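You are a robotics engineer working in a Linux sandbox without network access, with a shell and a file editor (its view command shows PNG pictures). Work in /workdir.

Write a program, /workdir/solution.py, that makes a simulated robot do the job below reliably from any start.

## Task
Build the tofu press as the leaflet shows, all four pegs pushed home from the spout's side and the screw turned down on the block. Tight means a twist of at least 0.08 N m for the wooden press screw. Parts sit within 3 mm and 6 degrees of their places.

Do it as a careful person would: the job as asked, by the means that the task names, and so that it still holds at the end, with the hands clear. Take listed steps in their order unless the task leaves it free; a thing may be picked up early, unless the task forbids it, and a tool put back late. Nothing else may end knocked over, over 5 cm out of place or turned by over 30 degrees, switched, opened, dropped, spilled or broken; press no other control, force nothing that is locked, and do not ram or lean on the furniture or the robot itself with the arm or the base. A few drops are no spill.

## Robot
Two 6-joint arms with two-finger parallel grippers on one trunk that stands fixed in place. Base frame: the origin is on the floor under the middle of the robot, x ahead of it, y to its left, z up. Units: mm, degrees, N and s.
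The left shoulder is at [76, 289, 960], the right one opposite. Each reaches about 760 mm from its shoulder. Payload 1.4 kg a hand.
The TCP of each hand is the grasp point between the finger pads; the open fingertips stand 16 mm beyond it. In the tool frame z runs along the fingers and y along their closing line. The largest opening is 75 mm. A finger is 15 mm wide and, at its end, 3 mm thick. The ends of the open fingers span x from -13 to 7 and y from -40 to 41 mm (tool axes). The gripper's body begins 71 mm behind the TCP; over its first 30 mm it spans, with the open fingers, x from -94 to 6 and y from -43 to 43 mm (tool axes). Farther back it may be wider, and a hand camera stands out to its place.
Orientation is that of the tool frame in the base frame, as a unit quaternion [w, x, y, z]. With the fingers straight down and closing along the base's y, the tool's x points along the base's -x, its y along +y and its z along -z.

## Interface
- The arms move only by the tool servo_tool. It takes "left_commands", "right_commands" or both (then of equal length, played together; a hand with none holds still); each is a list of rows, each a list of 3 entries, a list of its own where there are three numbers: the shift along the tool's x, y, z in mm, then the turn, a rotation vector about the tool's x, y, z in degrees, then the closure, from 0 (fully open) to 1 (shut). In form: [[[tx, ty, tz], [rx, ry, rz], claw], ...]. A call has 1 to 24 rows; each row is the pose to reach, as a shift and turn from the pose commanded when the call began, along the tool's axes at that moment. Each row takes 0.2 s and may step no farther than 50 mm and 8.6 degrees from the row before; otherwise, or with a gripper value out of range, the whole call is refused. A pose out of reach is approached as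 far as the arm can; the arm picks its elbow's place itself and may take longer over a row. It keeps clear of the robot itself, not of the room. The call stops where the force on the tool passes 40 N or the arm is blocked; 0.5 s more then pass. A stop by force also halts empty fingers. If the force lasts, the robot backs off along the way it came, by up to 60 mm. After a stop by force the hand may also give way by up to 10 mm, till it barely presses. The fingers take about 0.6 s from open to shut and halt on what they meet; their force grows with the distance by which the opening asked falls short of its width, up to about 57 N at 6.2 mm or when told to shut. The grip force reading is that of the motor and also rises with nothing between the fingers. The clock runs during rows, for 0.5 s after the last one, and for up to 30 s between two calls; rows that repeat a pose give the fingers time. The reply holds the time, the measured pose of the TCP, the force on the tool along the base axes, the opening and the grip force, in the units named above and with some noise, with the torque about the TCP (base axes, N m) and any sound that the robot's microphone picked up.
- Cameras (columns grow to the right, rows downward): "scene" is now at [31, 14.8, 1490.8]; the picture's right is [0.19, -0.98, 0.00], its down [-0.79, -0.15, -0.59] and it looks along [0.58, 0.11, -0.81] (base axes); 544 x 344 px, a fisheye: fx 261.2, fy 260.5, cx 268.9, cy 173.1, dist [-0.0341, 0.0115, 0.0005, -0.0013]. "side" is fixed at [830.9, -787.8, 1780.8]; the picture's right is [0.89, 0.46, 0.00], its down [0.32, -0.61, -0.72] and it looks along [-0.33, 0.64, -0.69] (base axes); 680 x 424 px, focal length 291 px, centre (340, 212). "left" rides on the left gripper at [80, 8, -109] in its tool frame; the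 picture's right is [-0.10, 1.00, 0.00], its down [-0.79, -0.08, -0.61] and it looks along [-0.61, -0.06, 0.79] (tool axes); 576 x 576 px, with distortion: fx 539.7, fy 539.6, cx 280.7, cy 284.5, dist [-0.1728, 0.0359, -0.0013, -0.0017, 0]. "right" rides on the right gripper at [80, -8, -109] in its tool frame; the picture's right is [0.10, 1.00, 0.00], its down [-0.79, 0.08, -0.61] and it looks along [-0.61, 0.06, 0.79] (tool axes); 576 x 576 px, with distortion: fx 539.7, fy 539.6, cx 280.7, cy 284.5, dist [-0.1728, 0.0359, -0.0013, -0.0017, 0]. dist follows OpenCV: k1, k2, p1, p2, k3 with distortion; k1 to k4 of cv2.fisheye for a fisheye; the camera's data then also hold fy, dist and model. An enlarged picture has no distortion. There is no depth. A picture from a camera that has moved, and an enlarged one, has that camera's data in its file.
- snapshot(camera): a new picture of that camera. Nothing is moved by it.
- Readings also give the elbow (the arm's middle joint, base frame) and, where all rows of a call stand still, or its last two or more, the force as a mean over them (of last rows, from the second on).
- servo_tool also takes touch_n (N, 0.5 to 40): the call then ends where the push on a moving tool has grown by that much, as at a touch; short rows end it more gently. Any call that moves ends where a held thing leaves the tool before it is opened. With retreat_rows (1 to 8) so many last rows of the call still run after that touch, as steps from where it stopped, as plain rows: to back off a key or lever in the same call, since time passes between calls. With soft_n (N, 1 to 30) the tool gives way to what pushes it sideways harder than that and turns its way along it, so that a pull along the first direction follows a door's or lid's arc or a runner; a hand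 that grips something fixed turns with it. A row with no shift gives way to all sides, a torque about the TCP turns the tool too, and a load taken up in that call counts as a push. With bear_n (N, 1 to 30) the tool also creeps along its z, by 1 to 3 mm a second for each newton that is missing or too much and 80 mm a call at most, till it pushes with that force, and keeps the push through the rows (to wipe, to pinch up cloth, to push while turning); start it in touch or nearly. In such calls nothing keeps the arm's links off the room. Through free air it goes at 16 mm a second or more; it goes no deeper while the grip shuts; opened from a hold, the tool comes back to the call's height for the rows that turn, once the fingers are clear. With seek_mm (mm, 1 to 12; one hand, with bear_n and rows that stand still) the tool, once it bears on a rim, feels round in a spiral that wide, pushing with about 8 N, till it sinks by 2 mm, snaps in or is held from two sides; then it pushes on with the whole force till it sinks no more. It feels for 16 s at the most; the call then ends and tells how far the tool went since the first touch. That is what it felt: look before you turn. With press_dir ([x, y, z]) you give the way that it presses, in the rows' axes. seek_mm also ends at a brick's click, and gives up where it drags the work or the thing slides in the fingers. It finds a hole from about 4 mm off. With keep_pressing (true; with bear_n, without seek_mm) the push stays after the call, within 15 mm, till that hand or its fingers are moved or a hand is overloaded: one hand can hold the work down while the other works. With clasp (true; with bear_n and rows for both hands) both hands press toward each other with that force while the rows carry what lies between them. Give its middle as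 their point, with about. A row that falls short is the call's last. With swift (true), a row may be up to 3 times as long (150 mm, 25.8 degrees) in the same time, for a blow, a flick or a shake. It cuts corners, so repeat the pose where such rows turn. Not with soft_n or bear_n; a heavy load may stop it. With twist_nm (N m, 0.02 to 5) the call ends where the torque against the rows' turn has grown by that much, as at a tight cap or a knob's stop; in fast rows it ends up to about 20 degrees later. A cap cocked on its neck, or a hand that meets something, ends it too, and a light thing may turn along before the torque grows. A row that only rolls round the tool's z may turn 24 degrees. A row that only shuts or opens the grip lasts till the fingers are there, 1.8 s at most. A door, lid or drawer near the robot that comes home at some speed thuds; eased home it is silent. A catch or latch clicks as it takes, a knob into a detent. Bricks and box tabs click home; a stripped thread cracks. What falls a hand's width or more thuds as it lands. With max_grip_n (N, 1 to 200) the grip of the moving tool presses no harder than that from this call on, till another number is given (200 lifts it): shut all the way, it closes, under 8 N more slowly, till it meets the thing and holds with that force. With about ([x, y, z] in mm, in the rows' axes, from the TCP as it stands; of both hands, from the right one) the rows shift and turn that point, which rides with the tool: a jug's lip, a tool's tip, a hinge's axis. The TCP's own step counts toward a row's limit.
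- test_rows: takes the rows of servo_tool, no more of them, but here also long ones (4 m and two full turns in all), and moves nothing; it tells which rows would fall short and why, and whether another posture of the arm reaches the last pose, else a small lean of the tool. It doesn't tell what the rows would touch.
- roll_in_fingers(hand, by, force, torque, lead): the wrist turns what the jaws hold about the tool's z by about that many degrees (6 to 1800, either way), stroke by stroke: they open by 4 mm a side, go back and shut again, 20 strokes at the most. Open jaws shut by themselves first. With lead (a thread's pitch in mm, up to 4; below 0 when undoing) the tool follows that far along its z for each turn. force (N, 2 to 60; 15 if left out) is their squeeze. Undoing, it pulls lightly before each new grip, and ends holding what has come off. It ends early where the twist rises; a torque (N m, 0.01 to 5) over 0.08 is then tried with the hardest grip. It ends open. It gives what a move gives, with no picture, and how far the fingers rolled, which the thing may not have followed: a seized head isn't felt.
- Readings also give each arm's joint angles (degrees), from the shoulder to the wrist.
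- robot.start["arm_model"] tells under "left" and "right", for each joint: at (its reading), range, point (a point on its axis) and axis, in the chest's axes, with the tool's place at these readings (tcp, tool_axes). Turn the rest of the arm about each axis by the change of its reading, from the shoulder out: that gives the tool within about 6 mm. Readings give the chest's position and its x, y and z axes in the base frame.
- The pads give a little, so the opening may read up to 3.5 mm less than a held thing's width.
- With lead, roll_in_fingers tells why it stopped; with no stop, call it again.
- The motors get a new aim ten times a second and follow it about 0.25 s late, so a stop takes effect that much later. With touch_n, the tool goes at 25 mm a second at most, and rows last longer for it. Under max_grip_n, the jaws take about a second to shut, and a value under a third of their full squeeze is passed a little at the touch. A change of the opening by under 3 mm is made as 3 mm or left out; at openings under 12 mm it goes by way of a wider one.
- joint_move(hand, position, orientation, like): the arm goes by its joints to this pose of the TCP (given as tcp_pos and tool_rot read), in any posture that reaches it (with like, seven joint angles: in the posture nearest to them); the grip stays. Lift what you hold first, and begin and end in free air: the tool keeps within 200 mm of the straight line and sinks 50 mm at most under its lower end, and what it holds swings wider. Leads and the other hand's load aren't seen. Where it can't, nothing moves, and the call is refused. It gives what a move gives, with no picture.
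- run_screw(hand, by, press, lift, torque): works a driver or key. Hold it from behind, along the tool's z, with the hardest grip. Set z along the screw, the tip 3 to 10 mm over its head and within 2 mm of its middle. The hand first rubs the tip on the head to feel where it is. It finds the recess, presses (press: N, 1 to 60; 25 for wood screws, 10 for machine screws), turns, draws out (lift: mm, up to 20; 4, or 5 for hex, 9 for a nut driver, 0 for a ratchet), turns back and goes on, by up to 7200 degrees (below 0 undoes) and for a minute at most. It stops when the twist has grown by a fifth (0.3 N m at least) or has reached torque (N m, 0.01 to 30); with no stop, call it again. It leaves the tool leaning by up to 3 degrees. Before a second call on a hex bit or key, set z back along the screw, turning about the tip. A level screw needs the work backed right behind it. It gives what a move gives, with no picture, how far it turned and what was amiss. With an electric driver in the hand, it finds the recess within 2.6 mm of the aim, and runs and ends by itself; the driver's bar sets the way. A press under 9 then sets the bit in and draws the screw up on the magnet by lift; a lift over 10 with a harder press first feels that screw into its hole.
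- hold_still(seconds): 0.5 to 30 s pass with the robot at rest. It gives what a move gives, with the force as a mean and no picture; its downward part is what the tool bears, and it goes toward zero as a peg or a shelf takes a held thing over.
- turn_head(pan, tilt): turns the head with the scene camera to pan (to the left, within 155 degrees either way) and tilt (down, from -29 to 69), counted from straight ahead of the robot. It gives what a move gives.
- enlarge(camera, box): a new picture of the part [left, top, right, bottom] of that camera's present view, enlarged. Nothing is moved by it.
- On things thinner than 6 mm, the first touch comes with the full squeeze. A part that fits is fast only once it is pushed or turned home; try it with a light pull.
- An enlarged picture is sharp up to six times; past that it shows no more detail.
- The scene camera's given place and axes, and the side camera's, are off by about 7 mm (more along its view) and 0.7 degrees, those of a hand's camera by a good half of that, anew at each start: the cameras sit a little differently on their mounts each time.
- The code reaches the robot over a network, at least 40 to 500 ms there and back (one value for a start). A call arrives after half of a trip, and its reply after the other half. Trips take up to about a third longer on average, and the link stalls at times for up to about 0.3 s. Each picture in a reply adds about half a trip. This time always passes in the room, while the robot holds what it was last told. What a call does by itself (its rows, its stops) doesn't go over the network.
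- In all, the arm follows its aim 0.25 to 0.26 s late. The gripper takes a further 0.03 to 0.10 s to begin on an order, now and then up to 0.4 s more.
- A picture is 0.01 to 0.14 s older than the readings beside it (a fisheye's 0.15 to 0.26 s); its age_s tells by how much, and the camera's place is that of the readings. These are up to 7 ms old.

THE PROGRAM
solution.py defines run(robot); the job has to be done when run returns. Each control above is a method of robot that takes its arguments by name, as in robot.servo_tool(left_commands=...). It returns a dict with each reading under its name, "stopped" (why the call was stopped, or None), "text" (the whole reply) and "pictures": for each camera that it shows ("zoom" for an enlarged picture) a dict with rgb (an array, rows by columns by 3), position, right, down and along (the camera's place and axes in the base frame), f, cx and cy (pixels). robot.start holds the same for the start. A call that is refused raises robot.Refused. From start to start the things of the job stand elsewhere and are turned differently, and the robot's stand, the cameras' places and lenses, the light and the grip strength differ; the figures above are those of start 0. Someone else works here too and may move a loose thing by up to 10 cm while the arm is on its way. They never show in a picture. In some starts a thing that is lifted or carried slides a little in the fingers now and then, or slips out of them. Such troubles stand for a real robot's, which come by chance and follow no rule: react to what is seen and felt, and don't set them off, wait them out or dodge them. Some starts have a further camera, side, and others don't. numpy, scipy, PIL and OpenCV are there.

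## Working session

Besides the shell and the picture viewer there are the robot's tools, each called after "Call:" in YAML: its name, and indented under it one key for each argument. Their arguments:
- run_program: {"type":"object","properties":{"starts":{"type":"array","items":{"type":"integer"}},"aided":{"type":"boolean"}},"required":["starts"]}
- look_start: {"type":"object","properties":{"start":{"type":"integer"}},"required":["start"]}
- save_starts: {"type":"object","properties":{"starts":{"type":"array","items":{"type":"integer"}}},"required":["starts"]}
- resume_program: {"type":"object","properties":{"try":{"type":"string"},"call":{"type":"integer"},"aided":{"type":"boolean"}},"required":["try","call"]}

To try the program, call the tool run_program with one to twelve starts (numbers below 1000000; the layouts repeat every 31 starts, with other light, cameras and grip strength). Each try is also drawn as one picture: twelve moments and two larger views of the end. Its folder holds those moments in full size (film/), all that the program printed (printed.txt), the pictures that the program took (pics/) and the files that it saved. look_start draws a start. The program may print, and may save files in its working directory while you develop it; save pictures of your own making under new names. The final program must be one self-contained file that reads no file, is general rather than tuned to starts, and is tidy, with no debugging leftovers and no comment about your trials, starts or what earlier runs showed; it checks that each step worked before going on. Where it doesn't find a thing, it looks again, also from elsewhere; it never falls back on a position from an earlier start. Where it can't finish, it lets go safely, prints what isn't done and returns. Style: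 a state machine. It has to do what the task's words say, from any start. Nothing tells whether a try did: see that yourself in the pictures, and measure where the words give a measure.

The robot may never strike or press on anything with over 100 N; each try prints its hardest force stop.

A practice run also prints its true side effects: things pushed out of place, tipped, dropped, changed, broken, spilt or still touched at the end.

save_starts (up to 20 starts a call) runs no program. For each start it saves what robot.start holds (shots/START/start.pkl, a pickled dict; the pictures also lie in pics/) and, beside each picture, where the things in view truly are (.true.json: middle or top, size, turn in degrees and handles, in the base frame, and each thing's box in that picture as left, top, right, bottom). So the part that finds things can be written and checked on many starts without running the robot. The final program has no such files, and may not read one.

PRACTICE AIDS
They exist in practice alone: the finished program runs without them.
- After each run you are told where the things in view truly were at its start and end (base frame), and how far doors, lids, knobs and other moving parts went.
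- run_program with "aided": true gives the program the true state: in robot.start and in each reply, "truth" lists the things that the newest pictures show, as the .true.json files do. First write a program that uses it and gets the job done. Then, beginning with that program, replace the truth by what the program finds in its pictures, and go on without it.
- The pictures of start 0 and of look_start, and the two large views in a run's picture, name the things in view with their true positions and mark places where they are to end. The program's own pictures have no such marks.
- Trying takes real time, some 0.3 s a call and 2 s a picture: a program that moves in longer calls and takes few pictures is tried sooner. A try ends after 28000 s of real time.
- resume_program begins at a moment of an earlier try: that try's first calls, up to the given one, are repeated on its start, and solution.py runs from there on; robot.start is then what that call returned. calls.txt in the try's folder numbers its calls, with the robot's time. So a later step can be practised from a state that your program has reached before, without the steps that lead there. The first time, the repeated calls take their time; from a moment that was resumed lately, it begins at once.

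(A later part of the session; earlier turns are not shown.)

```bash
cd /workdir; cat src/30_belief.py
```

```text
# ---------------------------------------------------------------- what is known, and how well

class Node:
    """A frame with six uncertain numbers: a shift (mm) and a turn (degrees) in its parent's axes."""

    def __init__(self, belief, name, pose, parent=None, shape=None):
        self.belief, self.name, self.pose, self.parent, self.shape = belief, name, pose, parent, shape
        self.slot = belief.add(self)

    def world(self):
        return self.pose if self.parent is None else self.parent.world() @ self.pose

    def chain(self):
        return [self] + ([] if self.parent is None else self.parent.chain())

    def twist(self, origin):
        """Motion about an origin (mm, radians, world axes) for each of the node's six numbers."""
        axes = EYE if self.parent is None else self.parent.world()[:3, :3]
        spin = np.radians(1) * axes
        return np.block([[axes, skew(self.world()[:3, 3] - origin) @ spin], [0 * EYE, spin]])

    def nudge(self, step):
        self.pose = shifted(turned(self.pose, step[3:]), step[:3])

    @property
    def state(self):
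        return self.pose

    @state.setter
    def state(self, pose):
        self.pose = pose

    def fade(self, share, doubt):
        """Forget part of what is known of a frame that strays about its parent by this much."""
        cov = self.belief.cov
        self.pose = between(np.eye(4), self.pose, share)
        cov[self.slot] *= share
        cov[:, self.slot] *= share
        self.loosen(np.sqrt(1 - share ** 2) * doubt)

    def put(self, pose, doubt, parent=None, pivot=None):
        """Start anew from a world pose, with these standard deviations."""
        self.parent = parent
        self.pose = pose if parent is None else inverse(parent.world()) @ pose
        self.belief.cov[self.slot], self.belief.cov[:, self.slot] = 0, 0
        self.loosen(doubt, pivot)

    def loosen(self, doubt, pivot=None):
        """Add doubt; its turns are about the frame's origin, or about a point given in the parent's frame."""
        modes = np.diag(np.array(doubt, float))
        if pivot is not None:
            modes[:3, 3:] = np.radians(skew(pivot - self.pose[:3, 3])) @ modes[3:, 3:]
        self.belief.cov[np.ix_(self.slot, self.slot)] += modes @ modes.T


class Fixture(Node):
    """A body whose pose on its parent is not in doubt."""

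    def __init__(self, shape, parent, pose=np.eye(4)):
        self.shape, self.parent, self.pose = shape, parent, pose

    def chain(self):
        return self.parent.chain()


class Belief:
    """One Kalman filter over the poses of the arms, the cameras and the parts."""

    def __init__(self):
        self.nodes, self.cov = [], np.zeros((0, 0))

    def add(self, node):
        self.nodes.append(node)
        self.cov = np.pad(self.cov, (0, 6))
        slot = np.arange(len(self.cov) - 6, len(self.cov))
        self.cov[slot, slot] = 1e-6
        return slot

    def save(self):
        return [node.state for node in self.nodes], self.cov.copy()

    def restore(self, saved):
        for node, state in zip(self.nodes, saved[0]):
            node.state = state
        self.cov = saved[1].copy()

    def nudge(self, step):
        for node in self.nodes:
            if step[node.slot].any():
                node.nudge(step[node.slot])

    def relative(self, node, other, origin):
        """How a node moves against another, about an origin, for each number of the state."""
        rows = np.zeros((6, len(self.cov)))
        for sign, end in ((1, node), (-1, other)):
            for link in ([] if end is None else end.chain()):
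                rows[:, link.slot] += sign * link.twist(origin)
        return rows

    def doubt(self, node, other, point):
        """Standard deviations (mm along the world's axes) of a point of one node against another."""
        rows = self.relative(node, other, point)[:3]
        return np.sqrt(np.diag(rows @ self.cov @ rows.T))

    def gain(self, information):
        """Covariance after measurements with this information matrix."""
        cov = np.linalg.solve(np.eye(len(self.cov)) + self.cov @ information, self.cov)
        return (cov + cov.T) / 2


# ---------------------------------------------------------------- pictures

def camera_pose(data):
    axes = np.c_[data["right"], data["down"], data["along"]]
    return frame(data["position"], Rotation.from_matrix(axes).as_matrix())


def sample(image, x, y):
    shape = x.shape
    x, y = (a.astype(np.float32).reshape(shape[0], -1) for a in (x, y))
    values = cv2.remap(image, x, y, cv2.INTER_LINEAR, borderMode=cv2.BORDER_REPLICATE)
    return values.reshape(shape + image.shape[2:])


class Picture:
    """An undistorted picture, with maps of its wooden colour and of its edges."""
    COARSE = 3

    def __init__(self, data, eye):
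        self.eye, self.f, self.centre = eye, data["f"], vec(data["cx"], data["cy"]) - 0.5
        self.rgb = cv2.GaussianBlur(data["rgb"].astype(np.float32), (0, 0), 0.8)
        self.size = vec(*self.rgb.shape[1::-1])
        red, green, blue = cv2.split(cv2.GaussianBlur(self.rgb, (0, 0), 1.0))
        self.warmth = (red - 0.5 * green - 0.5 * blue) / (red + green + blue + 20)
        self.wood = np.clip((self.warmth - 0.015) / 0.04, 0, 1)
        self.noise = float(np.median(np.linalg.norm(self.rgb[2::6, ::6] - self.rgb[:-2:6, ::6], axis=2)))
        self.maps = None

    def project(self, points):
        eye = self.eye.world()
        local = (points - eye[:3, 3]) @ eye[:3, :3]
        depth = np.maximum(local[..., 2:], 1.0)
        return self.centre + self.f * local[..., :2] / depth, depth[..., 0]

    def holds(self, pixels, margin=4):
        return ((pixels > margin) & (pixels < self.size - 1 - margin)).all(-1)

    def oriented(self):
        """Shrunk maps: edge strength for eight directions, then the wooden colour."""
        if self.maps is None:
            scale = 1 / self.COARSE
            small = cv2.resize(self.rgb, None, fx=scale, fy=scale, interpolation=cv2.INTER_AREA)
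            gx, gy = cv2.Sobel(small, -1, 1, 0, scale=0.25), cv2.Sobel(small, -1, 0, 1, scale=0.25)
            xx, xy, yy = (gx * gx).sum(2), (gx * gy).sum(2), (gy * gy).sum(2)
            norm = xx + yy + (0.16 * small.mean(2)) ** 2 + (2 * self.noise) ** 2 + 4
            maps = []
            for angle in np.arange(8) * np.pi / 4:
                aligned = np.maximum(np.float32(np.cos(angle)) * (xx - yy) + np.float32(2 * np.sin(angle)) * xy, 0)
                strength = (aligned / norm) ** 2
                maps.append(cv2.GaussianBlur(strength, (0, 0), 0.7) - 0.7 * cv2.blur(strength, (11, 11)))
            maps.append(cv2.resize(self.wood, small.shape[1::-1], interpolation=cv2.INTER_AREA))
            self.maps = np.array(maps, np.float32)
        return self.maps

    def edges_near(self, marks, reach):
        """Offsets along each mark's normal at which the picture has edges, and how likely each is the mark's."""
        steps = np.arange(-reach - 2, reach + 3.0)
        x, y = (marks.pixel[:, k, None] + marks.normal[:, k, None] * steps for k in (0, 1))
        dx, dy = -2 * marks.normal[:, 1:], 2 * marks.normal[:, :1]
        profile = (sample(self.rgb, x, y) + sample(self.rgb, x + dx, y + dy) + sample(self.rgb, x - dx, y - dy)) / 3
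        rise = profile[:, 2:] - profile[:, :-2]
        slope = np.sqrt(np.einsum("ijk,ijk->ij", rise, rise))
        before, here, after = slope[:, :-2], slope[:, 1:-1], slope[:, 2:]
        peak = (here > before) & (here >= after)
        offsets = steps[2:-2] + 0.5 * (before - after) / np.minimum(before - 2 * here + after, -1e-3) * peak
        weight = peak * here ** 2 / (here ** 2 + (0.06 * profile[:, 2:-2, 1]) ** 2 + (1.8 * self.noise) ** 2 + 1)
        wood = sample(self.wood, x, y)
        match = np.where(marks.wooden[:, None], wood, 1 - wood)
        light = profile.sum(2)
        darker = np.clip((0.8 * light[:, 4:] - light[:, :-4]) / (0.2 * light[:, 4:] + 1), 0, 1)
        weight *= 0.1 + 0.9 * np.where(marks.dark[:, None], darker, match[:, :-4])
        weight *= np.where(marks.outline[:, None], 1, 0.1 + 0.9 * match[:, 4:])
        weight *= self.holds(np.stack([x[:, 2:-2], y[:, 2:-2]], -1), 2)
        best = np.argsort(-weight, axis=1)[:, :4]
        return np.take_along_axis(offsets, best, 1), np.take_along_axis(weight, best, 1)


class Marks:
    """Points on the model's edges that a picture should show."""
    SPACING = 7.0

    def __init__(self, picture, bodies, covers, margin=4):
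        self.picture, self.bodies = picture, bodies
        self.origin = picture.eye.world()[:3, 3]
        poses = {body: body.world() for body in [*bodies, *covers]}
        poses = {body: T for body, T in poses.items() if self._in_view(carry(T, body.shape.corners), margin)}
        blocks = [np.zeros((0, 12))]
        for index, body in enumerate(bodies):
            if body in poses:
                blocks.append(self._of_body(index, body, poses[body], margin))
        rows = np.vstack(blocks)
        lifted = rows[:, 0:3] + 0.25 * rows[:, 6:9]
        for body, T in poses.items():
            back = inverse(T)
            hidden = body.shape.hides(carry(back, self.origin), carry(back, lifted))
            if body.shape.tint == "finger" and body in bodies:
                hidden &= rows[:, 11] != bodies.index(body)
            rows, lifted = rows[~hidden], lifted[~hidden]
        self.point, self.outline, self.wooden = rows[:, 0:3], rows[:, 9] > 0, rows[:, 10] > 0
        self.owner = rows[:, 11].astype(int)
        self.dark = np.array([body.shape.tint == "finger" for body in bodies], bool)[self.owner]
        self.pixel, self.depth = picture.project(self.point)
        along = unit(picture.project(self.point + 0.1 * rows[:, 3:6])[0] - self.pixel)
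        self.normal = np.c_[-along[:, 1], along[:, 0]]
        outward = picture.project(self.point + 0.1 * rows[:, 6:9])[0] - self.pixel
        self.normal *= np.where((outward * self.normal).sum(1) < 0, -1, 1)[:, None]

    def _in_view(self, corners, margin):
        pixels, depth = self.picture.project(corners)
        return depth.max() > 20 and (pixels.max(0) > margin).all() and (pixels.min(0) < self.picture.size - margin).all()

    def _of_body(self, index, body, T, margin):
        rows = body.shape.outline(carry(inverse(T), self.origin))
        points, tangents = carry(T, rows[:, 0:3]), rows[:, 3:6] @ T[:3, :3].T
        pixels, depth = self.picture.project(points)
        pitch = np.linalg.norm(self.picture.project(points + Shape.STEP * tangents)[0] - pixels, axis=1)
        stride = np.maximum(np.round(self.SPACING / np.maximum(pitch, 0.1)), 1)
        keep = (rows[:, 13] % stride == stride // 2) & (depth > 30) & self.picture.holds(pixels, margin)
        outward = (rows[:, 6:9] + rows[:, 9:12]) @ T[:3, :3].T
        wooden = body.shape.tint not in ("green", "finger")
        return np.c_[points, tangents, outward, rows[:, 12], np.tile([wooden, index], (len(rows), 1))][keep]

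    def response(self, belief, direction, chosen=slice(None)):
        """Pixels that each mark moves along a direction for each number of the state."""
        picture, point, owner = self.picture, self.point[chosen], self.owner[chosen]
        slant = (direction * (self.pixel[chosen] - picture.centre)).sum(1) / picture.f
        gradient = np.c_[direction, -slant] @ picture.eye.world()[:3, :3].T * (picture.f / self.depth[chosen, None])
        local = np.c_[gradient, np.cross(point - self.origin, gradient)]
        rows = np.zeros((len(point), len(belief.cov)))
        for index in np.unique(owner):
            own = owner == index
            rows[own] = local[own] @ belief.relative(self.bodies[index], picture.eye, self.origin)
        return rows


class Fit:
    """Fits the belief to the edges in one picture."""
    PIXEL = 2.5

    def __init__(self, belief, picture, bodies, covers=()):
        self.belief, self.picture, self.bodies, self.covers = belief, picture, list(bodies), covers
        self.moved = np.zeros(len(belief.cov))
        self.after = belief.cov
        self.score, self.count, self.spread = {}, {}, 0.0

    def _solve(self, rows, weight, residual):
        """The further step of the state that weighs these residuals against what was known before."""
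        used = np.flatnonzero(np.abs(rows).sum(0) > 1e-9)
        rows, cov = rows[:, used], self.belief.cov
        information = rows.T @ (rows * weight[:, None])
        mixing = np.linalg.inv(np.eye(len(used)) + information @ cov[np.ix_(used, used)])
        spread = cov[:, used] @ mixing
        self.after = cov - spread @ information @ cov[used]
        return spread @ (rows.T @ (weight * residual) + information @ self.moved[used]) - self.moved

    def _apply(self, step):
        self.belief.nudge(step)
        self.moved += step

    def jump(self, rng):
        """Start from a random state that the belief allows."""
        values, axes = np.linalg.eigh(self.belief.cov)
        self._apply(axes @ (np.sqrt(np.maximum(values, 0)) * rng.normal(size=len(values))))

    def search(self, group, least=5.0):
        """Slide and roll a group's marks over the picture, as far as they are in doubt, to where they fit best."""
        marks = Marks(self.picture, self.bodies, self.covers, margin=-10)
        chosen = np.flatnonzero(np.isin(marks.owner, [self.bodies.index(body) for body in group]))
        if len(chosen) < 12:
            return
        chosen = chosen[::len(chosen) // 260 + 1]
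        pixel, normal = marks.pixel[chosen], marks.normal[chosen]
        arm = pixel - pixel.mean(0)
        radius = np.sqrt((arm ** 2).sum(1).mean())
        swirl = np.c_[-arm[:, 1], arm[:, 0]] / radius
        across, down = (marks.response(self.belief, np.tile(e, (len(chosen), 1)), chosen) for e in np.eye(2))
        modes = np.array([across.mean(0), down.mean(0), (swirl[:, 0] @ across + swirl[:, 1] @ down) / len(chosen)])
        cov = modes @ self.after @ modes.T + np.diag([least ** 2, least ** 2, 1.0])
        self.spread = max(self.spread, np.sqrt(cov.diagonal().max()))
        cell, maps = self.picture.COARSE, self.picture.oriented()
        span = np.minimum(np.ceil(2.8 * np.sqrt(np.diag(cov)[:2]) / cell), 40).astype(int)
        pad = span.max() + 30
        maps = np.pad(maps, ((0, 0), (pad, pad), (pad, pad)))
        maps[8, :pad], maps[8, -pad:], maps[8, :, :pad], maps[8, :, -pad:] = 0.6, 0.6, 0.6, 0.6
        windows = np.lib.stride_tricks.sliding_window_view(maps, (2 * span[1] + 1, 2 * span[0] + 1), (1, 2))
        shifts = np.stack(np.meshgrid(*[np.arange(-s, s + 1.0) * cell for s in span]), -1)
        layer = np.round(np.arctan2(normal[:, 1], normal[:, 0]) * 8 / np.pi).astype(int) % 8
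        sign = np.where(marks.wooden[chosen], 1, -1).astype(np.float32)
        turns = min(int(2.5 * np.sqrt(cov[2, 2]) / 4), 7)
        best = (-np.inf, None)
        for roll in np.arange(-turns, turns + 1) * 4.0:
            spot = pixel + roll * swirl
            on, inside = ((np.round((p + 0.5) / cell - 0.5).astype(int) + pad - span) for p in (spot, spot - 4 * normal))
            score = windows[layer, on[:, 1], on[:, 0]].mean(0)
            score += 0.3 * np.tensordot(sign, windows[8, inside[:, 1], inside[:, 0]], 1) / len(sign)
            offset = np.dstack([shifts, np.full(score.shape, roll)])
            score -= 0.006 * np.einsum("ijk,kl,ijl->ij", offset, np.linalg.inv(cov), offset)
            if score.max() > best[0]:
                best = (score.max(), offset.reshape(-1, 3)[score.argmax()])
        self._hold(modes, best[1])

    def _hold(self, modes, offset):
        cov = self.after
        gain = cov @ modes.T @ np.linalg.inv(modes @ cov @ modes.T + np.diag([1.0, 1.0, 4.0]))
        self._apply(gain @ offset)
        self.after = cov - gain @ modes @ cov

    def refine(self, widths):
        """Pull the marks onto the edges near them, with ever narrower windows (pixels)."""
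        for width in widths:
            marks = Marks(self.picture, self.bodies, self.covers)
            if len(marks.point) < 6:
                self.after, self.score, self.count = self.belief.cov, {}, {}
                return
            offsets, likely = self.picture.edges_near(marks, int(2.5 * width + 1))
            rows = marks.response(self.belief, marks.normal)
            step = np.zeros(len(self.moved))
            for narrow in (1.0, 0.8, 0.65):
                share = likely * np.exp(-0.5 * ((offsets - (rows @ step)[:, None]) / (width * narrow)) ** 2)
                total = share.sum(1)
                residual = (share * offsets).sum(1) / (total + 1e-9)
                step = self._solve(rows, total / (total + 0.15) / self.PIXEL ** 2, residual)
            self._apply(step)
        near = (likely * np.exp(-0.5 * ((offsets - (rows @ step)[:, None]) / 1.3) ** 2)).max(1)
        for index, body in enumerate(self.bodies):
            self.count[body] = int((marks.owner == index).sum())
            self.score[body] = float(near[marks.owner == index].mean()) if self.count[body] else 0.0

    def total(self):
        count = sum(self.count.values())
        return sum(self.score[body] * self.count[body] for body in self.count) / max(count, 1)

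    def merit(self, singles):
        """The total, in which some bodies count as much as all the others."""
        scores = [self.score[body] for body in singles if self.count.get(body, 0) >= 10]
        return (self.total() + min(scores + [self.total()])) / 2

    def keep(self):
        self.belief.cov = (self.after + self.after.T) / 2
```

```bash
cd /workdir; cat src/40_arm.py src/50_survey.py
```

```text
# ---------------------------------------------------------------- the arms

def about(axis, degrees):
    """Rotation matrices about one of the axes, for any array of angles."""
    angle = np.radians(degrees)
    R = np.zeros(np.shape(angle) + (3, 3))
    a, b = (axis + 1) % 3, (axis + 2) % 3
    R[..., axis, axis] = 1
    R[..., a, a] = R[..., b, b] = np.cos(angle)
    R[..., b, a], R[..., a, b] = np.sin(angle), -np.sin(angle)
    return R


def frames(p, R):
    T = np.zeros(np.broadcast_shapes(np.shape(p)[:-1], np.shape(R)[:-2]) + (4, 4))
    T[..., :3, :3], T[..., :3, 3], T[..., 3, 3] = R, p, 1
    return T


class Linkage:
    """Kinematics of one arm, from its first joint; all methods but the Jacobian take arrays of postures or poses."""
    LIMITS = np.array([[-148, 173], [-88, 118], [13.76, 175], [-88, 88], [2, 178], [-118, 118]])
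    LINKS, SHOULDER, KINK, TCP = vec(264, 252.24, 74), 20.0, 13.76, vec(44, 0, 166.3)

    def __init__(self, side):
        self.side = side

    def points(self, q):
        """Shoulder, elbow, and both wrist joints."""
        slopes = np.radians(np.cumsum(q[..., 1:4], -1) - vec(0, self.KINK, 0))
        out, up = (np.cumsum(np.insert(self.LINKS * f(slopes), 0, 0, -1), -1) for f in (np.sin, np.cos))
        out, bearing = out + self.SHOULDER, np.radians(self.side * q[..., :1])
        return np.stack([out * np.cos(bearing), out * np.sin(bearing), up], -1)

    def forward(self, q):
        R = (about(2, self.side * q[..., 0]) @ about(1, q[..., 1:4].sum(-1))
             @ about(0, self.side * (q[..., 4] - 90)) @ about(2, self.side * q[..., 5]))
        return frames(self.points(q)[..., 3, :] + R @ self.TCP, R)

    def solve(self, T):
        """Joint angles for tool poses, and the room (degrees, or mm of reach) that they leave."""
        wrist = T[..., :3, 3] - T[..., :3, :3] @ self.TCP
        bearing = np.degrees(np.arctan2(wrist[..., 1], wrist[..., 0]))
        R = about(2, -bearing) @ T[..., :3, :3]
        roll = -np.degrees(np.arcsin(np.clip(R[..., 1, 2], -1, 1)))
        pitch = (np.degrees(np.arctan2(R[..., 0, 2], R[..., 2, 2])) + 30) % 360 - 30
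        R = about(0, -roll) @ about(1, -pitch) @ R
        spin = np.degrees(np.arctan2(R[..., 1, 0], R[..., 0, 0]))
        upper, fore, last = self.LINKS
        out = np.hypot(wrist[..., 0], wrist[..., 1]) - self.SHOULDER - last * np.sin(np.radians(pitch))
        up = wrist[..., 2] - last * np.cos(np.radians(pitch))
        span = np.hypot(out, up)
        bend = np.arccos(np.clip((span ** 2 - upper ** 2 - fore ** 2) / (2 * upper * fore), -1, 1))
        lift = np.degrees(np.arctan2(out, up) - np.arctan2(fore * np.sin(bend), upper + fore * np.cos(bend)))
        elbow = np.degrees(bend) + self.KINK
        q = np.stack([self.side * bearing, lift, elbow, pitch - lift - elbow, 90 + self.side * roll, self.side * spin], -1)
        return q, np.minimum(upper + fore - span, self.room(q) + 99 * (span > upper + fore))

    def room(self, q):
        return np.minimum(q - self.LIMITS[:, 0], self.LIMITS[:, 1] - q).min(-1)

    def jacobian(self, q, origin):
        """Motion (mm, radians) about an origin for a degree of each joint."""
        plane = about(2, self.side * q[0])
        roll = plane @ about(1, q[1:4].sum())[:, 0]
        axes = np.radians([self.side * EZ, plane[:, 1], plane[:, 1], plane[:, 1], self.side * roll,
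                           self.side * self.forward(q)[:3, 2]])
        pivots = np.vstack([0 * EZ, self.points(q)[[0, 1, 2, 3, 3]]])
        return np.vstack([np.cross(axes, origin - pivots).T, axes.T])


class Joints(Node):
    """The tool's frame on an arm; its six uncertain numbers are what the joints' readings are off by."""

    def __init__(self, belief, linkage, stand):
        super().__init__(belief, "joints", np.eye(4), stand)
        self.linkage, self.q, self.offset = linkage, np.zeros(6), np.zeros(6)

    def twist(self, origin):
        stand = self.parent.world()
        return np.kron(np.eye(2), stand[:3, :3]) @ self.linkage.jacobian(self.q + self.offset, carry(inverse(stand), origin))

    def nudge(self, step):
        self.state = self.offset + step

    @property
    def state(self):
        return self.offset

    @state.setter
    def state(self, offset):
        self.offset, self.pose = offset, self.linkage.forward(self.q + offset)


class Trouble(Exception):
    """Something did not go as planned; the state machine takes stock and goes on from there."""


class Arm:
    """An arm with its hand and camera. Poses are true ones; postures are in terms of the readings."""
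    FRICTION = vec(0.38, 0.75, 0.55, 0.38, 0.4, 0.36)
    PLAY = vec(0.14, 0, 0, 0, 0.03, 0.04)
    STIFFNESS = vec(1.4, 1.4, 1.4, 0.175, 0.175, 0.175)
    OFFSETS = vec(0.15, 0.7, 0.35, 2.5, 1.4, 2.5)
    WOBBLE = vec(0.6, 0.7, 0.5, 0.08, 0.08, 0.08)
    OPEN, TRUNK = 75.0, vec(155, 420, 930)
    BULK = np.array([(85, 0, -115, 35), (-90, 0, -85, 20), (-44, 0, -166, 40)] + [(x, s * 55, -70, 15) for x in (-90, 0) for s in BOTH])

    def __init__(self, world, name, side):
        start, belief = world.robot.start, world.belief
        self.world, self.name, self.side = world, name, side
        self.linkage, self.root = Linkage(side), vec(*start["chest position"]) + vec(60, -300 * side, 0)
        self.stand = Node(belief, "stand", frame(self.root, turn((0, -0.6, 0))))
        self.joints = Joints(belief, self.linkage, self.stand)
        self.hand = Node(belief, name, np.eye(4), self.joints)
        self.mount = inverse(self._tool(start)) @ camera_pose(start["pictures"][name])
        self.eye = Node(belief, name, self.mount.copy(), self.hand)
        self.fingers = [Fixture(shape, self.hand) for shape in FINGERS]
        self.limbs = [Fixture(LIMB, self.stand) for _ in range(2)]
        self.covers = self.fingers + [Fixture(PALM, self.hand), Fixture(CUFF, self.hand)] + self.limbs
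        self.stand.loosen([9, 4, 3, 0.35, 0.4, 0.45])
        self.joints.loosen(self.OFFSETS)
        self.hand.loosen(self.WOBBLE)
        self.eye.loosen([4, 2.5, 4.5, 0.3, 0.3, 0.3])
        self.play, self.bias, self.friction = np.zeros(6), np.zeros(6), self.FRICTION.copy()
        self.raw, self.claw, self.held, self.load, self.span = None, 0.0, None, 0.0, 0.0
        self.read(start)
        self.aim = self.raw
        self.parking = self.linkage.solve(frame(vec(170, -230 * side, 50), np.diag([-1.0, 1, -1])))[0]

    def _tool(self, reply):
        w, x, y, z = reply[self.name + "_tool_rot"]
        return frame(reply[self.name + "_tcp_pos"], Rotation.from_quat([x, y, z, w]).as_matrix())

    @property
    def q(self):
        return self.joints.q

    @property
    def pose(self):
        return self.hand.world()

    def read(self, reply):
        self.width = reply[self.name + "_gripper_width"]
        for finger, side in zip(self.fingers, BOTH):
            finger.pose = frame((0, side * self.width / 2, 0))
        self.note(self._tool(reply))

    def note(self, tool):
        """Take in a reading of the tool's pose; a move makes the true pose a little less certain."""
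        raw = self.linkage.solve(shifted(tool, -self.root))[0]
        step = raw - (raw if self.raw is None else self.raw)
        self.raw, self.play = raw, np.clip(self.play - step, -self.PLAY, self.PLAY)
        self.joints.q = raw + self.play
        self.joints.nudge(0)
        travel = np.abs(step).max()
        self.hand.fade(np.exp(-0.25 * min(travel, 1.0) - travel / 15), self.WOBBLE)
        self.joints.loosen(0.015 * np.sqrt(np.abs(step)))
        points = self.linkage.points(self.q)
        for limb, a, b in zip(self.limbs, points, points[1:]):
            along = unit(b - a)
            across = unit(np.cross(EZ, points[2]))
            limb.pose = frame(a, np.c_[np.cross(across, along), across, along])

    def solve(self, T):
        """Postures for true tool poses, and the room that they leave."""
        q, room = self.linkage.solve(inverse(self.stand.pose) @ T @ inverse(self.hand.pose))
        q = q - self.joints.offset
        return q, np.minimum(np.minimum(room, self.linkage.room(q)), self.off_trunk(q))

    def off_trunk(self, q):
        """How far the hand and its camera keep from the robot's trunk."""
        T = self.linkage.forward(q)
        centres = self.BULK[:, :3] @ np.swapaxes(T[..., :3, :3], -1, -2) + T[..., None, :3, 3] + self.root
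        excess = np.maximum(np.abs(centres) - self.TRUNK, 0)
        return (np.linalg.norm(excess, axis=-1) - self.BULK[:, 3]).min(-1)

    def forward(self, q):
        return self.stand.pose @ self.linkage.forward(q + self.joints.offset) @ self.hand.pose

    def give(self, q, force, point):
        """By how much the soft joints yield when a point of the tool exerts a force."""
        rows = self.linkage.jacobian(q, carry(self.linkage.forward(q), point))[:3]
        return np.degrees(force @ rows) / 1000 / self.STIFFNESS

    def spaced(self, start, path, shift, rot):
        """The path with points put in, so that no step is longer than this."""
        out = []
        for q in path:
            poses = self.linkage.forward(np.linspace(start, q, 9))
            moved = np.linalg.norm(np.diff(poses[:, :3, 3], axis=0), axis=1).max()
            spun = np.linalg.norm(turn_of(poses[1:, :3, :3] @ poses[:-1, :3, :3].transpose(0, 2, 1)), axis=1).max()
            count = int(max(8 * moved / shift, 8 * spun / rot, np.abs(q - start).max() / (1.5 * rot)) + 1)
            out += list(np.linspace(start, q, count + 1)[1:])
            start = q
        return out

    def send(self, aims, **options):
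        """Play joint aims, with the claw as it is set."""
        aims = self.spaced(self.aim, aims, 46, 8)
        while aims:
            chunk, aims = aims[:24], aims[24:]
            poses = inverse(self.linkage.forward(self.aim)) @ self.linkage.forward(np.array(chunk))
            rows = [[T[:3, 3].tolist(), turn_of(T).tolist(), self.claw] for T in poses]
            reply = self.world.servo(**{self.name + "_commands": rows}, **options)
            if reply["stopped"] or "out of reach" in reply["text"]:
                self.anchor(reply)
                raise Trouble(f"the {self.name} arm was stopped: {reply['stopped'] or 'out of reach'}")
            self.aim = chunk[-1]

    def anchor(self, reply):
        """After a move that was cut short, aim at where the arm is, so that the aim is known again."""
        self.aim = self.raw
        self.read(self.world.robot.joint_move(hand=self.name, position=list(reply[self.name + "_tcp_pos"]),
                                              orientation=list(reply[self.name + "_tool_rot"]),
                                              like=list(reply[self.name + "_joint angles"])))

    def follow(self, path, push=None, free=True):
        """Run through postures, aiming ahead by the joints' friction and by what bears the load.

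        A push is a force and the point of the tool that is to exert it; it builds up over the first rows.
        After a move through free air, what the joints missed by is learnt.
        """
        if not len(path):
            return
        aims, way, last = [], np.zeros(6), self.q
        for k, q in enumerate(path):
            moving = np.abs(q - last) > 0.04
            way, last = np.where(moving, np.sign(q - last), way), np.where(moving, q, last)
            aim = q + self.bias
            if self.held:
                aim = aim + self.give(q, self.load * EZ, carry(self.held.pose, self.held.kind.centre))
            lead = self.friction * way
            if push:
                extra = self.give(q, *push) * min((k + 1) / 2, 1)
                aim, lead = aim + extra, np.where(np.abs(extra) > 0.5, self.friction * np.sign(extra), lead)
            aims.append(aim + lead)
        aims.append(aims[-1] if push else aim)
        self.send(np.clip(aims, self.linkage.LIMITS[:, 0] + vec(1, 1, 5, 1, 1, 1), self.linkage.LIMITS[:, 1] - 1))
        if free:
            missed = np.clip(path[-1] - self.q, -0.8, 0.8)
            self.bias = np.clip(self.bias + 0.35 * missed, -2.5, 2.5)
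            self.friction = np.clip(self.friction + 0.08 * missed * way, 0.6 * self.FRICTION, 1.5 * self.FRICTION)

    def glide(self, poses, pace=8.0, **how):
        """Move the tool along straight lines through poses, by about so many mm a row."""
        stations, last = [], self.pose
        for T in poses:
            shift, rot = gap(last, T)
            count = int(max(length(shift), 1.5 * length(rot)) / pace + 1)
            stations += [between(last, T, (k + 1) / count) for k in range(count)]
            last = T
        path, room = self.solve(np.array(stations))
        if room[len(room) // 2:].min() < -3:
            raise Trouble(f"the {self.name} arm does not reach")
        self.follow(path, **how)

    def settle(self, T, within, tries=4, points=None):
        """Correct until the tool, or some points that ride with it, are this near to a pose."""
        points = vec(0, 0, 10)[None] if points is None else points
        for k in range(tries + 1):
            if (np.abs(carry(T, points) - carry(self.pose, points)) < within).all():
                return True
            if k < tries:
                self.glide([T], 4)
        return False

    def jaws(self, opening, force=200):
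        """Set the fingers' opening; at zero they shut on what is between them."""
        self.claw = float(np.clip(1 - opening / self.OPEN, 0, 1))
        self.send([self.aim], max_grip_n=force)

    def ease(self):
        """Stop pushing: aim at where the arm is."""
        self.send([self.q + self.bias] * 2)


# ---------------------------------------------------------------- finding things on the table

class Survey:
    """The head's pictures, joined into a plan view of the table, in which parts are searched by colour and outline."""
    NEAR, FAR, HALF = 170, 790, 760
    HUES = {"pale": (53, 90), "honey": (52, 68), "brown": (30, 51), "red": (2, 32)}

    def __init__(self, world, tiles):
        self.world = world
        at, down = np.array(tiles[0]["position"], float), np.c_[-EY, -EX, -EZ]
        f = at[2] - world.table.pose[2, 3]
        view = dict(f=f, cx=self.HALF - at[1], cy=self.FAR - at[0])
        size = (2 * self.HALF, self.FAR - self.NEAR)
        total, weights = 0, 0
        for tile in tiles:
            warp = self._lens(view) @ down.T @ camera_pose(tile)[:3, :3] @ np.linalg.inv(self._lens(tile))
            rows, columns = (np.minimum(np.arange(n), np.arange(n)[::-1]) / n for n in tile["rgb"].shape[:2])
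            weight = (np.minimum.outer(rows, columns) * tile["f"] / 500).astype(np.float32) ** 4
            weight = cv2.warpPerspective(weight, warp, size)[..., None]
            total, weights = total + weight * cv2.warpPerspective(tile["rgb"], warp, size), weights + weight
        eye = world.plan_eye
        eye.pose = inverse(camera_pose(tiles[0])) @ frame(at, down)
        self.picture = Picture(dict(view, rgb=total / (weights + 1e-12)), eye)
        self._colours()

    @staticmethod
    def _lens(data):
        return np.array([[data["f"], 0, data["cx"] - 0.5], [0, data["f"], data["cy"] - 0.5], [0, 0, 1]])

    def _colours(self):
        """Maps of how well each spot has each of the kit's tints, judged against the bare table."""
        small = cv2.resize(self.picture.rgb, None, fx=1 / 3, fy=1 / 3, interpolation=cv2.INTER_AREA) + 4
        hue = np.log(small[..., :2] / small[..., 1:])
        middle = (slice(40, -50), slice(60, -60))
        grey = (np.abs(hue[middle]).max(2) < 0.15) & (small[middle][..., 1] > np.median(small[middle][..., 1]))
        hue -= np.median(hue[middle][grey], 0)
        light = small[..., 1] / np.median(small[middle][grey][:, 1])
        bare = (np.linalg.norm(hue, axis=2) < 0.045) & (light > 0.6) & (light < 1.15)
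        _, labels, stats, _ = cv2.connectedComponentsWithStats(cv2.erode(np.uint8(bare), np.ones((3, 3))))
        patches = np.isin(labels, 1 + np.flatnonzero(stats[1:, 4] > 0.15 * stats[1:, 4].max()))
        self.top = cv2.fillConvexPoly(np.zeros(bare.shape, np.uint8), cv2.convexHull(cv2.findNonZero(np.uint8(patches))), 1)
        angle, strength = np.degrees(np.arctan2(hue[..., 1], hue[..., 0])), np.linalg.norm(hue, axis=2)
        wood = np.clip((strength - 0.1) / 0.08, 0, 1) * (0.35 + 0.65 * self.top)
        self.tints = {name: wood * np.clip(1 + np.minimum(angle - lo, hi - angle) / 5, 0, 1)
                      for name, (lo, hi) in self.HUES.items()}
        self.tints["red"] = np.maximum(self.tints["red"], (light < 0.4) * (angle < 45) * (hue[..., 0] > 0.08) * self.top)
        self.tints["green"] = np.clip((hue[..., 1] - hue[..., 0] - 0.04) / 0.05, 0, 1) * (hue[..., 0] < 0.02)

    def ground(self, cells, height=0.0):
        """Points at a height over the table that cells (column, row) of the shrunk maps show."""
        picture, eye = self.picture, self.picture.eye.world()
        rays = np.c_[(3 * cells + 1 - picture.centre) / picture.f, np.ones(len(cells))] @ eye[:3, :3].T
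        return eye[:3, 3] + rays * (self.world.table.pose[2, 3] + height - eye[2, 3]) / rays[:, 2:]

    def front(self):
        """Slope and offset of the table's front edge, as x against y."""
        columns = np.flatnonzero(self.top.any(0))
        columns = columns[len(columns) // 4:-len(columns) // 4]
        edge = self.ground(np.c_[columns, len(self.top) - self.top[::-1, columns].argmax(0)])
        return np.polyfit(edge[:, 1], edge[:, 0], 1)

    def outline(self):
        """The corners of the table's top, as far as it is in view."""
        return self.ground(cv2.convexHull(cv2.findNonZero(self.top))[:, 0])[:, :2].astype(np.float32)

    def _area(self, body):
        mask = np.zeros(self.top.shape, np.uint8)
        for lo, hi in body.shape.hull:
            corners = carry(body.world(), np.array(list(itertools.product(*zip(lo - 1.5, hi + 1.5)))))
            cells = np.round((self.picture.project(corners)[0] - 1) / 3).astype(np.int32)
            cv2.fillConvexPoly(mask, cv2.convexHull(cells), 1)
        return mask

    def _unexplained(self, part):
        """The map of a part's tint, faded where known things account for it."""
        tint = self.tints[part.shape.tint]
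        for body in self.world.known() + [self.world.leaflet] * self.world.base.known:
            if body.shape.tint != "green":
                tint = tint * (1 - self._area(body) * {"paper": 1, "honey": 0.8}.get(body.shape.tint, 0.6))
        return tint.astype(np.float32)

    def _spots(self, part, tint):
        """Where a part's middle may be: on a grid, near its tint and over the table."""
        _, width, size = np.sort(part.shape.hi - part.shape.lo) / 3
        near, around = (cv2.blur(tint * self.top, (int(span),) * 2) for span in (min(width, 60), size))
        cells = np.argwhere((near > 0.22) & (around * size > 0.2 * width))[:, ::-1]
        cells = cells[(cells % (1 if width < 10 else 2) == 0).all(1)]
        return cells[cells[:, 0] > self.top.shape[1] / 2] if part.name == "right tray" else (
            cells[cells[:, 0] < self.top.shape[1] / 2] if part.name == "left tray" else cells)

    def _matches(self, part, tint, R, spots):
        """How well the part, resting in this attitude, fits the picture at each of some spots near each other."""
        T = part.kind.resting(R, spots.mean(0))
        rows = part.shape.outline(carry(inverse(T), self.picture.eye.world()[:3, 3]))
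        rows = rows[::len(rows) // 150 + 1]
        outward = rows[:, 6:9] + rows[:, 9:12]
        seen = ~part.shape.hides(carry(inverse(T), self.picture.eye.world()[:3, 3]), rows[:, :3] + 0.25 * outward)
        rows, outward = rows[seen], outward[seen]
        pixel, depth = self.picture.project(carry(T, rows[:, :3]))
        along, out = (self.picture.project(carry(T, rows[:, :3] + 0.1 * v))[0] - pixel for v in (rows[:, 3:6], outward))
        normal = unit(np.c_[-along[:, 1], along[:, 0]])
        normal *= np.sign((normal * out).sum(1, keepdims=True))
        layer = np.round(np.arctan2(normal[:, 1], normal[:, 0]) * 8 / np.pi).astype(int) % 8
        slides = self.picture.project(spots)[0] - self.picture.project(spots.mean(0))[0]
        cells = np.float32((pixel + slides[:, None] * (depth.max() / depth)[:, None] + 0.5) / 3)
        maps, score = self.picture.oriented(), 0
        for image, step, weight, plane in ((maps, 0, 1.2, layer), (tint, -1, 0.7, 0), (tint, 1.6, -0.35 * rows[:, 12], 0)):
            x, y = np.moveaxis((cells + np.float32(step * normal)).astype(np.int32), -1, 0)
            flat = (plane * tint.shape[0] + np.clip(y, 0, tint.shape[0] - 1)) * tint.shape[1] + np.clip(x, 0, tint.shape[1] - 1)
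            score = score + (image.ravel()[flat] * weight).mean(1)
        return score

    def _guesses(self, part, attitudes, count):
        tint = self._unexplained(part)
        cells, found = self._spots(part, tint), []
        patch = (cells // (70, 110)) @ (1, 100)
        for group in (cells[patch == key] for key in np.unique(patch)):
            for R in attitudes:
                spots = self.ground(group, np.ptp(part.shape.corners @ R[2]) / 2 + 5)
                spots[:, 2] = self.world.level(spots, part)
                scores = self._matches(part, tint, R, spots)
                found += [(scores[k], R, spots[k]) for k in np.argsort(-scores)[:6]]
        found.sort(key=lambda entry: -entry[0])
        guesses = []
        for _, R, spot in found[:300]:
            T = part.kind.resting(R, spot)
            twins = T @ part.kind.turns
            if all(np.abs(carry(other, part.shape.corners) - part.shape.corners @ twins[:, :3, :3].transpose(0, 2, 1)
                          - twins[:, None, :3, 3]).max((1, 2)).min() > 14 for other in guesses) and self.world.overlap(part, T) < 5:
                guesses.append(T)
                if len(guesses) == count:
                    break
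        return guesses

    def worth(self, part, others):
        """How well the picture bears out a part where it is believed to be, from 0 to 1."""
        marks = Marks(self.picture, [part], others)
        if len(marks.point) < 8:
            return 0.0
        offsets, likely = self.picture.edges_near(marks, 4)
        edges = (likely * np.exp(-0.5 * (offsets / 1.3) ** 2)).max(1)
        inside = (marks.pixel - 3 * marks.normal - 1) / 3
        tint = sample(self.tints[part.shape.tint].astype(np.float32), inside[:, :1], inside[:, 1:])[:, 0]
        return float((edges * (0.15 + 0.85 * tint)).sum() / (len(edges) + 4))

    def _settle(self, part, guess, others):
        self.world.lay(part, guess, 4, 5)
        fit = Fit(self.world.belief, self.picture, [part], others)
        fit.refine([5, 3.5, 2.2, 1.5])
        fit.keep()

    def _tried(self, part, attitudes, count):
        belief, others, tried = self.world.belief, self.world.known(), []
        before = belief.save()
        for guess in self._guesses(part, attitudes, count):
            self._settle(part, guess, others)
            tried.append((self.worth(part, others) * (self.world.overlap(part, part.world()) < 4), part.world()))
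            belief.restore(before)
        return tried

    def find(self, part):
        """Look for a part, first as it usually lies and then in any attitude; if it is found, it becomes known."""
        kind = part.kind
        usual = [R for R in kind.attitudes if R[2] @ kind.attitudes[0][2] > 0.9]
        tried = self._tried(part, usual, 4)
        if max([0] + [worth for worth, _ in tried]) < (0.45 if part.shape.tint == "green" else 0.66):
            tried += self._tried(part, kind.attitudes, 10)
        worth, pose = max(tried, key=lambda entry: entry[0], default=(0, None))
        if worth > 0.36:
            self._settle(part, pose, self.world.known())
            part.known = True
```

```bash
cd /workdir; cat src/55_world.py src/80_machine.py
```

```text
# ---------------------------------------------------------------- the robot's picture of the room

class Part(Node):
    """One thing of the kit. It rests on the table, rides in a hand or sits in the press, as its parent tells."""

    def __init__(self, belief, kind, table):
        super().__init__(belief, kind.name, np.eye(4), table, kind.shape)
        self.kind, self.known, self.step, self.twin = kind, False, None, np.eye(4)

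    @property
    def middle(self):
        return carry(self.world(), self.kind.centre)

    @property
    def carried(self):
        return self.parent.name in ("left", "right")

    def shake(self, doubt):
        """Add doubt, with turns about the part's middle, or about the pinch that holds it."""
        self.loosen(doubt, np.zeros(3) if self.carried else carry(self.pose, self.kind.centre))


class World:
    COUNTS = {"long board": 2, "end board": 2, "upright": 2, "peg": 4}

    def __init__(self, robot):
        self.robot, self.belief = robot, Belief()
        self.table = Node(self.belief, "table", frame((0, 0, 740)))
        self.table.loosen([0, 0, 12, 0, 0, 0])
        self.head = Node(self.belief, "head", np.eye(4))
        self.plan_eye = Node(self.belief, "plan", np.eye(4), self.head)
        self.parts = [Part(self.belief, kind, self.table) for kind in KINDS for _ in range(self.COUNTS.get(kind.name, 1))]
        self.trays, self.base = self.parts[:2], self.parts[2]
        self.leaflet = Fixture(leaflet_room(0), self.table)
        self.arms = [Arm(self, "left", -1), Arm(self, "right", 1)]
        self.edge, self.top = vec(0, 0), None
        self.sizes = {name: data["rgb"].shape[1::-1] for name, data in robot.start["pictures"].items()}
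        self.lens = {key: robot.start["pictures"]["scene"][key] for key in ("f", "cx", "cy", "dist")}
        self.rng = np.random.default_rng(0)

    def servo(self, **arguments):
        reply = self.robot.servo_tool(**arguments)
        for arm in self.arms:
            arm.read(reply)
        return reply

    def known(self):
        return [part for part in self.parts if part.known]

    def obstacles(self, part=None):
        return [body for body in self.known() if body is not part and not body.carried] + [self.leaflet]

    def holder(self, step):
        """The part that sits in a step's place, if any."""
        return next((part for part in self.parts if part.step is step), None)

    def host(self, step):
        return next(part for part in self.parts if part.name == step.on)

    def seat(self, step, host=None):
        """Where a step's part belongs, given where the parts that take it truly sit."""
        place, hosts = step.place, [(self.holder(other), other, point) for other, point in step.hosts]
        if hosts and all(part for part, _, _ in hosts):
            ideal = np.array([point for _, _, point in hosts])
            real = np.array([carry(part.pose @ inverse(part.twin) @ inverse(other.place), point) for part, other, point in hosts])
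            yaw = (heading(real[-1] - real[0]) - heading(ideal[-1] - ideal[0]) + 180) % 360 - 180
            place = shifted(turned(place, yaw * EZ), (real - ideal).mean(0) * (1 - np.abs(step.way)))
        return (self.host(step).world() if host is None else host) @ place

    def left(self, part):
        """How far a part that has entered its place is from home."""
        return -(inverse(self.seat(part.step)) @ part.world())[:3, 3] @ part.step.way

    def level(self, spots, part=None):
        """Height of what a thing would rest on at some spots: the table, a tray or the base's plate."""
        heights = np.full(len(spots), self.table.pose[2, 3])
        for body, half, top in [(tray, (165, 132.5), 7) for tray in self.trays] + [(self.base, (85, 155), 26 + FEET)]:
            if body.known and body is not part and part not in self.parts[:3]:
                heights += top * (np.abs(carry(inverse(body.world()), spots)[:, :2]) < half).all(1)
        return heights

    def lay(self, part, pose, shift, rot):
        """Take it that a part rests about here, on whatever lies under its middle."""
        spot = carry(pose, part.kind.centre)
        corners = self.level(carry(pose, part.shape.corners), part)
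        spot[2] = self.level(spot[None], part)[0]
        up = np.abs(pose[2, :3]).argmax()
        R = turn(np.degrees(np.cross(pose[:3, up] * np.sign(pose[2, up]), EZ))) @ pose[:3, :3]
        loose = 1 if np.ptp(corners) < 1 and part.name not in ("peg", "screw") else 8 if np.ptp(corners) < 1 else 25
        pose = part.kind.resting(R, spot)
        part.put(pose, [shift, shift, 0.1 * loose, 0.12 * loose, 0.12 * loose, rot], self.table,
                 carry(inverse(self.table.pose) @ pose, part.kind.centre))

    def overlap(self, part, pose):
        """How deep a part in this pose would reach into the other parts."""
        balls = carry(pose, part.kind.balls[:, :3])[None], part.kind.balls[:, 3]
        return -self.clearance(*balls, [body for body in self.known() if part not in body.chain() and body not in self.trays])[0]

    def clearance(self, centres, radii, bodies, enough=20.0):
        """For each of some sets of balls, its distance from the nearest of the bodies."""
        points = centres.reshape(-1, 3)
        radii = np.broadcast_to(radii, centres.shape[:2]).ravel()
        best = np.full(len(points), enough)
        lo, hi = points.min(0) - radii.max() - enough, points.max(0) + radii.max() + enough
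        for body in bodies:
            T = body.world()
            corners = carry(T, body.shape.corners)
            if (corners.min(0) < hi).all() and (corners.max(0) > lo).all():
                local = carry(inverse(T), points)
                near = np.flatnonzero(np.maximum(body.shape.lo - local, local - body.shape.hi).max(1) < radii + enough)
                best[near] = np.minimum(best[near], body.shape.distance(local[near]) - radii[near])
        return best.reshape(len(centres), -1).min(1)

    def study(self, tiles):
        """Check the known parts against the head's pictures, and search them for the others."""
        survey = Survey(self, tiles)
        for _ in range(2):
            for part in self.parts:
                if part.known and part.parent is self.table and part not in self.trays:
                    part.known = survey.worth(part, [body for body in self.known() if body is not part]) > 0.5 + 0.15 * (part.shape.tint != "red")
                if not part.known:
                    survey.find(part)
                if part is self.base and self.top is None:
                    rear = np.mean([tray.pose[0, 3] for tray in self.trays]) + 178
                    self.leaflet = Fixture(leaflet_room(rear - self.base.pose[0, 3]), self.table, frame(self.base.pose[:3, 3]))
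        fit = Fit(self.belief, survey.picture, self.known())
        fit.refine([2.5, 1.5])
        fit.keep()
        self.edge, self.top = survey.front(), survey.outline()

    def aim_head(self):
        self.robot.turn_head(pan=0, tilt=52)
        self.head.put(camera_pose(self.robot.snapshot(camera="scene")["pictures"]["scene"]), [7, 7, 9, 0.7, 0.7, 0.7])

    def head_picture(self, point, half):
        """A part of the head's view about a point, reaching so many of its pixels to each side."""
        local, lens = carry(inverse(self.head.pose), point), self.lens
        angle = np.arctan2(length(local[:2]), local[2])
        pixel = vec(lens["cx"], lens["cy"]) + lens["f"] * angle * (1 + lens["dist"][0] * angle ** 2) * unit(local[:2])
        x, y = np.clip(pixel, half, vec(*self.sizes["scene"]) - half).astype(int).tolist()
        return self.robot.enlarge(camera="scene", box=[x - half, y - half, x + half, y + half])["pictures"]["zoom"]

    def survey(self):
        self.study([self.head_picture(vec(440, y, self.table.pose[2, 3]), 74) for y in (-480, -160, 160, 480)])

    def picture(self, arm, focus):
        if arm is None:
            return Picture(self.head_picture(focus, 45), self.head)
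        data = self.robot.enlarge(camera=arm.name, box=[0, 0, *self.sizes[arm.name]])["pictures"]["zoom"]
        arm.note(camera_pose(data) @ inverse(arm.mount))
        return Picture(data, arm.eye)

    def _fitted(self, picture, bodies, covers, singles, tries):
        """The best of some fits of the belief to a picture; the belief is left in that fit's state."""
        before, best = self.belief.save(), None
        for attempt in range(tries):
            self.belief.restore(before)
            fit = Fit(self.belief, picture, bodies, covers)
            if attempt > 1:
                fit.jump(self.rng)
            if attempt != 1:
                for group in [[body for body in bodies if body not in singles]] + [[body] for body in singles if body in bodies]:
                    fit.search(group)
            fit.refine([12, 8, 5, 3.5, 2.2, 1.5] if attempt > 1 or fit.spread > 25 else [6, 4, 2.5, 1.5])
            if best is None or fit.merit(singles) > best[0].merit(singles):
                best = fit, self.belief.save()
            if best[0].merit(singles) > 0.58:
                break
        self.belief.restore(best[1])
        return best[0]

    def look(self, arm=None, focus=None, watch=(), fingers=False, tries=3):
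        """Take a picture with a hand or the head and learn from it. Watched parts may have shifted a little.

        Returns, for each body that should show, whether the picture bears it out.
        """
        picture = self.picture(arm, focus)
        covers = [cover for other in self.arms for cover in other.covers if other is not arm or cover in arm.covers[:3]]
        if fingers:
            fit = self._fitted(picture, arm.fingers, [], [], tries)
            if fit.total() > 0.4:
                fit.keep()
        singles = [part for part in self.known() if part in watch or part.carried]
        bodies, before = self.known(), self.belief.save()
        fit = self._fitted(picture, bodies, covers, singles, tries)
        verdict = {body: fit.score[body] > 0.36 for body in fit.count if fit.count[body] >= 10}
        if not all(verdict.values()):
            doubtful = [body for body in verdict if not verdict[body]]
            self.belief.restore(before)
            fit = self._fitted(picture, [body for body in bodies if body not in doubtful], covers + doubtful, singles, 2)
        if fit.total() > 0.42:
            fit.keep()
            return verdict
        self.belief.restore(before)
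        return dict.fromkeys(verdict, False)


# ---------------------------------------------------------------- the state machine

class Job:
    """Each state is a method that does its part and names the next state."""
    MOST_TROUBLES = 14

    def __init__(self, robot):
        self.world = World(robot)
        self.hands = Hands(self.world)
        self.planner = self.hands.planner
        self.state, self.troubles = "start", 0
        self.move = self.step = None
        self.tight = False

    def run(self):
        while self.state:
            self.advance()

    def advance(self):
        try:
            self.state = getattr(self, self.state)()
        except (Trouble, self.world.robot.Refused) as trouble:
            print(f"{self.state}: {trouble}")
            self.troubles += 1
            self.state = None if self.state == "finish" else "recover" if self.troubles < self.MOST_TROUBLES else "finish"

    def start(self):
        for arm in self.world.arms:
            self.hands.park(arm)
        self.world.aim_head()
        self.world.survey()
        return "calibrate"

    def calibrate(self):
        """Learn how each camera sits on its hand and how the joints are off, by looking at the fingers and the kit."""
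        world = self.world
        x, y, z = world.base.middle
        for arm in world.arms:
            for out, yaw, tilt, opening in ((60, 0, 0, 75), (40, 45, 15, 25), (-110, -35, 25, 50)):
                R = turn(yaw * arm.side * EZ) @ turn(-tilt * EY) @ DOWN
                self.hands.go(arm, frame((min(x - 170, 400), y - arm.side * (170 + out), z + 150), R), opening)
                world.look(arm, fingers=True, tries=8)
        return "choose"

    def choose(self):
        """Plan the next move: clear the base's lane, draw the base near, or take the leaflet's next step."""
        world, planner = self.world, self.planner
        if self.proud():
            return "push_home"
        berth = planner.berth()
        if berth is not None:
            blockers = planner.blockers(berth)
            if not blockers:
                self.move, self.step = planner.haul(berth), None
                return self.chosen(world.base)
            part = blockers[0]
            step = next(step for step in STEPS if step.kind is part.kind and not world.holder(step))
            self.move, self.step = planner.toward(part, step, berth)
            return self.chosen(part)
        step = next((step for step in STEPS if not world.holder(step)), None)
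        if step is None:
            return "tighten"
        parts = [part for part in world.known() if part.kind is step.kind and part.parent is not world.base]
        if not parts:
            raise Trouble(f"no {step.kind.name} is found")
        for part in sorted(parts, key=lambda part: part.middle[0]):
            self.move, self.step = planner.toward(part, step)
            if self.move:
                return "fetch"
        return self.chosen(min(parts, key=lambda part: part.middle[0]))

    def proud(self):
        return [part for part in self.world.parts if part.name == "peg" and part.step and self.world.left(part) > 1.2]

    def push_home(self):
        peg = self.proud()[0]
        self.hands.push_home(peg)
        if peg in self.proud():
            raise Trouble("the peg does not go home")
        return "choose"

    def chosen(self, part):
        if self.move:
            return "fetch"
        self.move = self.planner.hook(part)
        if self.move is None:
            raise Trouble(f"the {part.name} is out of reach")
        return "rake"

    def rake(self):
        self.hands.rake(*self.move)
        return "choose"

    def fetch(self):
        self.hands.take(self.move)
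        if self.move.part is self.world.base:
            return "drag"
        self.hands.lift(self.move.arm)
        return "fit" if self.step else "lay_down"

    def drag(self):
        self.hands.drag(self.move)
        return "choose"

    def lay_down(self):
        self.hands.lay_down(self.move)
        return "choose"

    def fit(self):
        Fitting(self.hands, self.move, self.step).run()
        return "choose"

    def tighten(self):
        return "finish"

    def recover(self):
        """Get the hands clear and take stock."""
        for arm in self.world.arms:
            if arm.held and arm.width < arm.span - 2.5:
                arm.held.known, arm.held.parent, arm.held = False, self.world.table, None
            if arm.held:
                return "finish"
            self.hands.clear(arm)
        self.world.survey()
        return "choose"

    def finish(self):
        for arm in self.world.arms:
            self.hands.clear(arm)
        missing = [step.kind.name for step in STEPS if not self.world.holder(step)]
        if missing or not self.tight:
            print("Not done:", ", ".join([f"{name} not fitted" for name in missing] + ["screw not tight"] * (not self.tight)))


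def run(robot):
    Job(robot).run()
```

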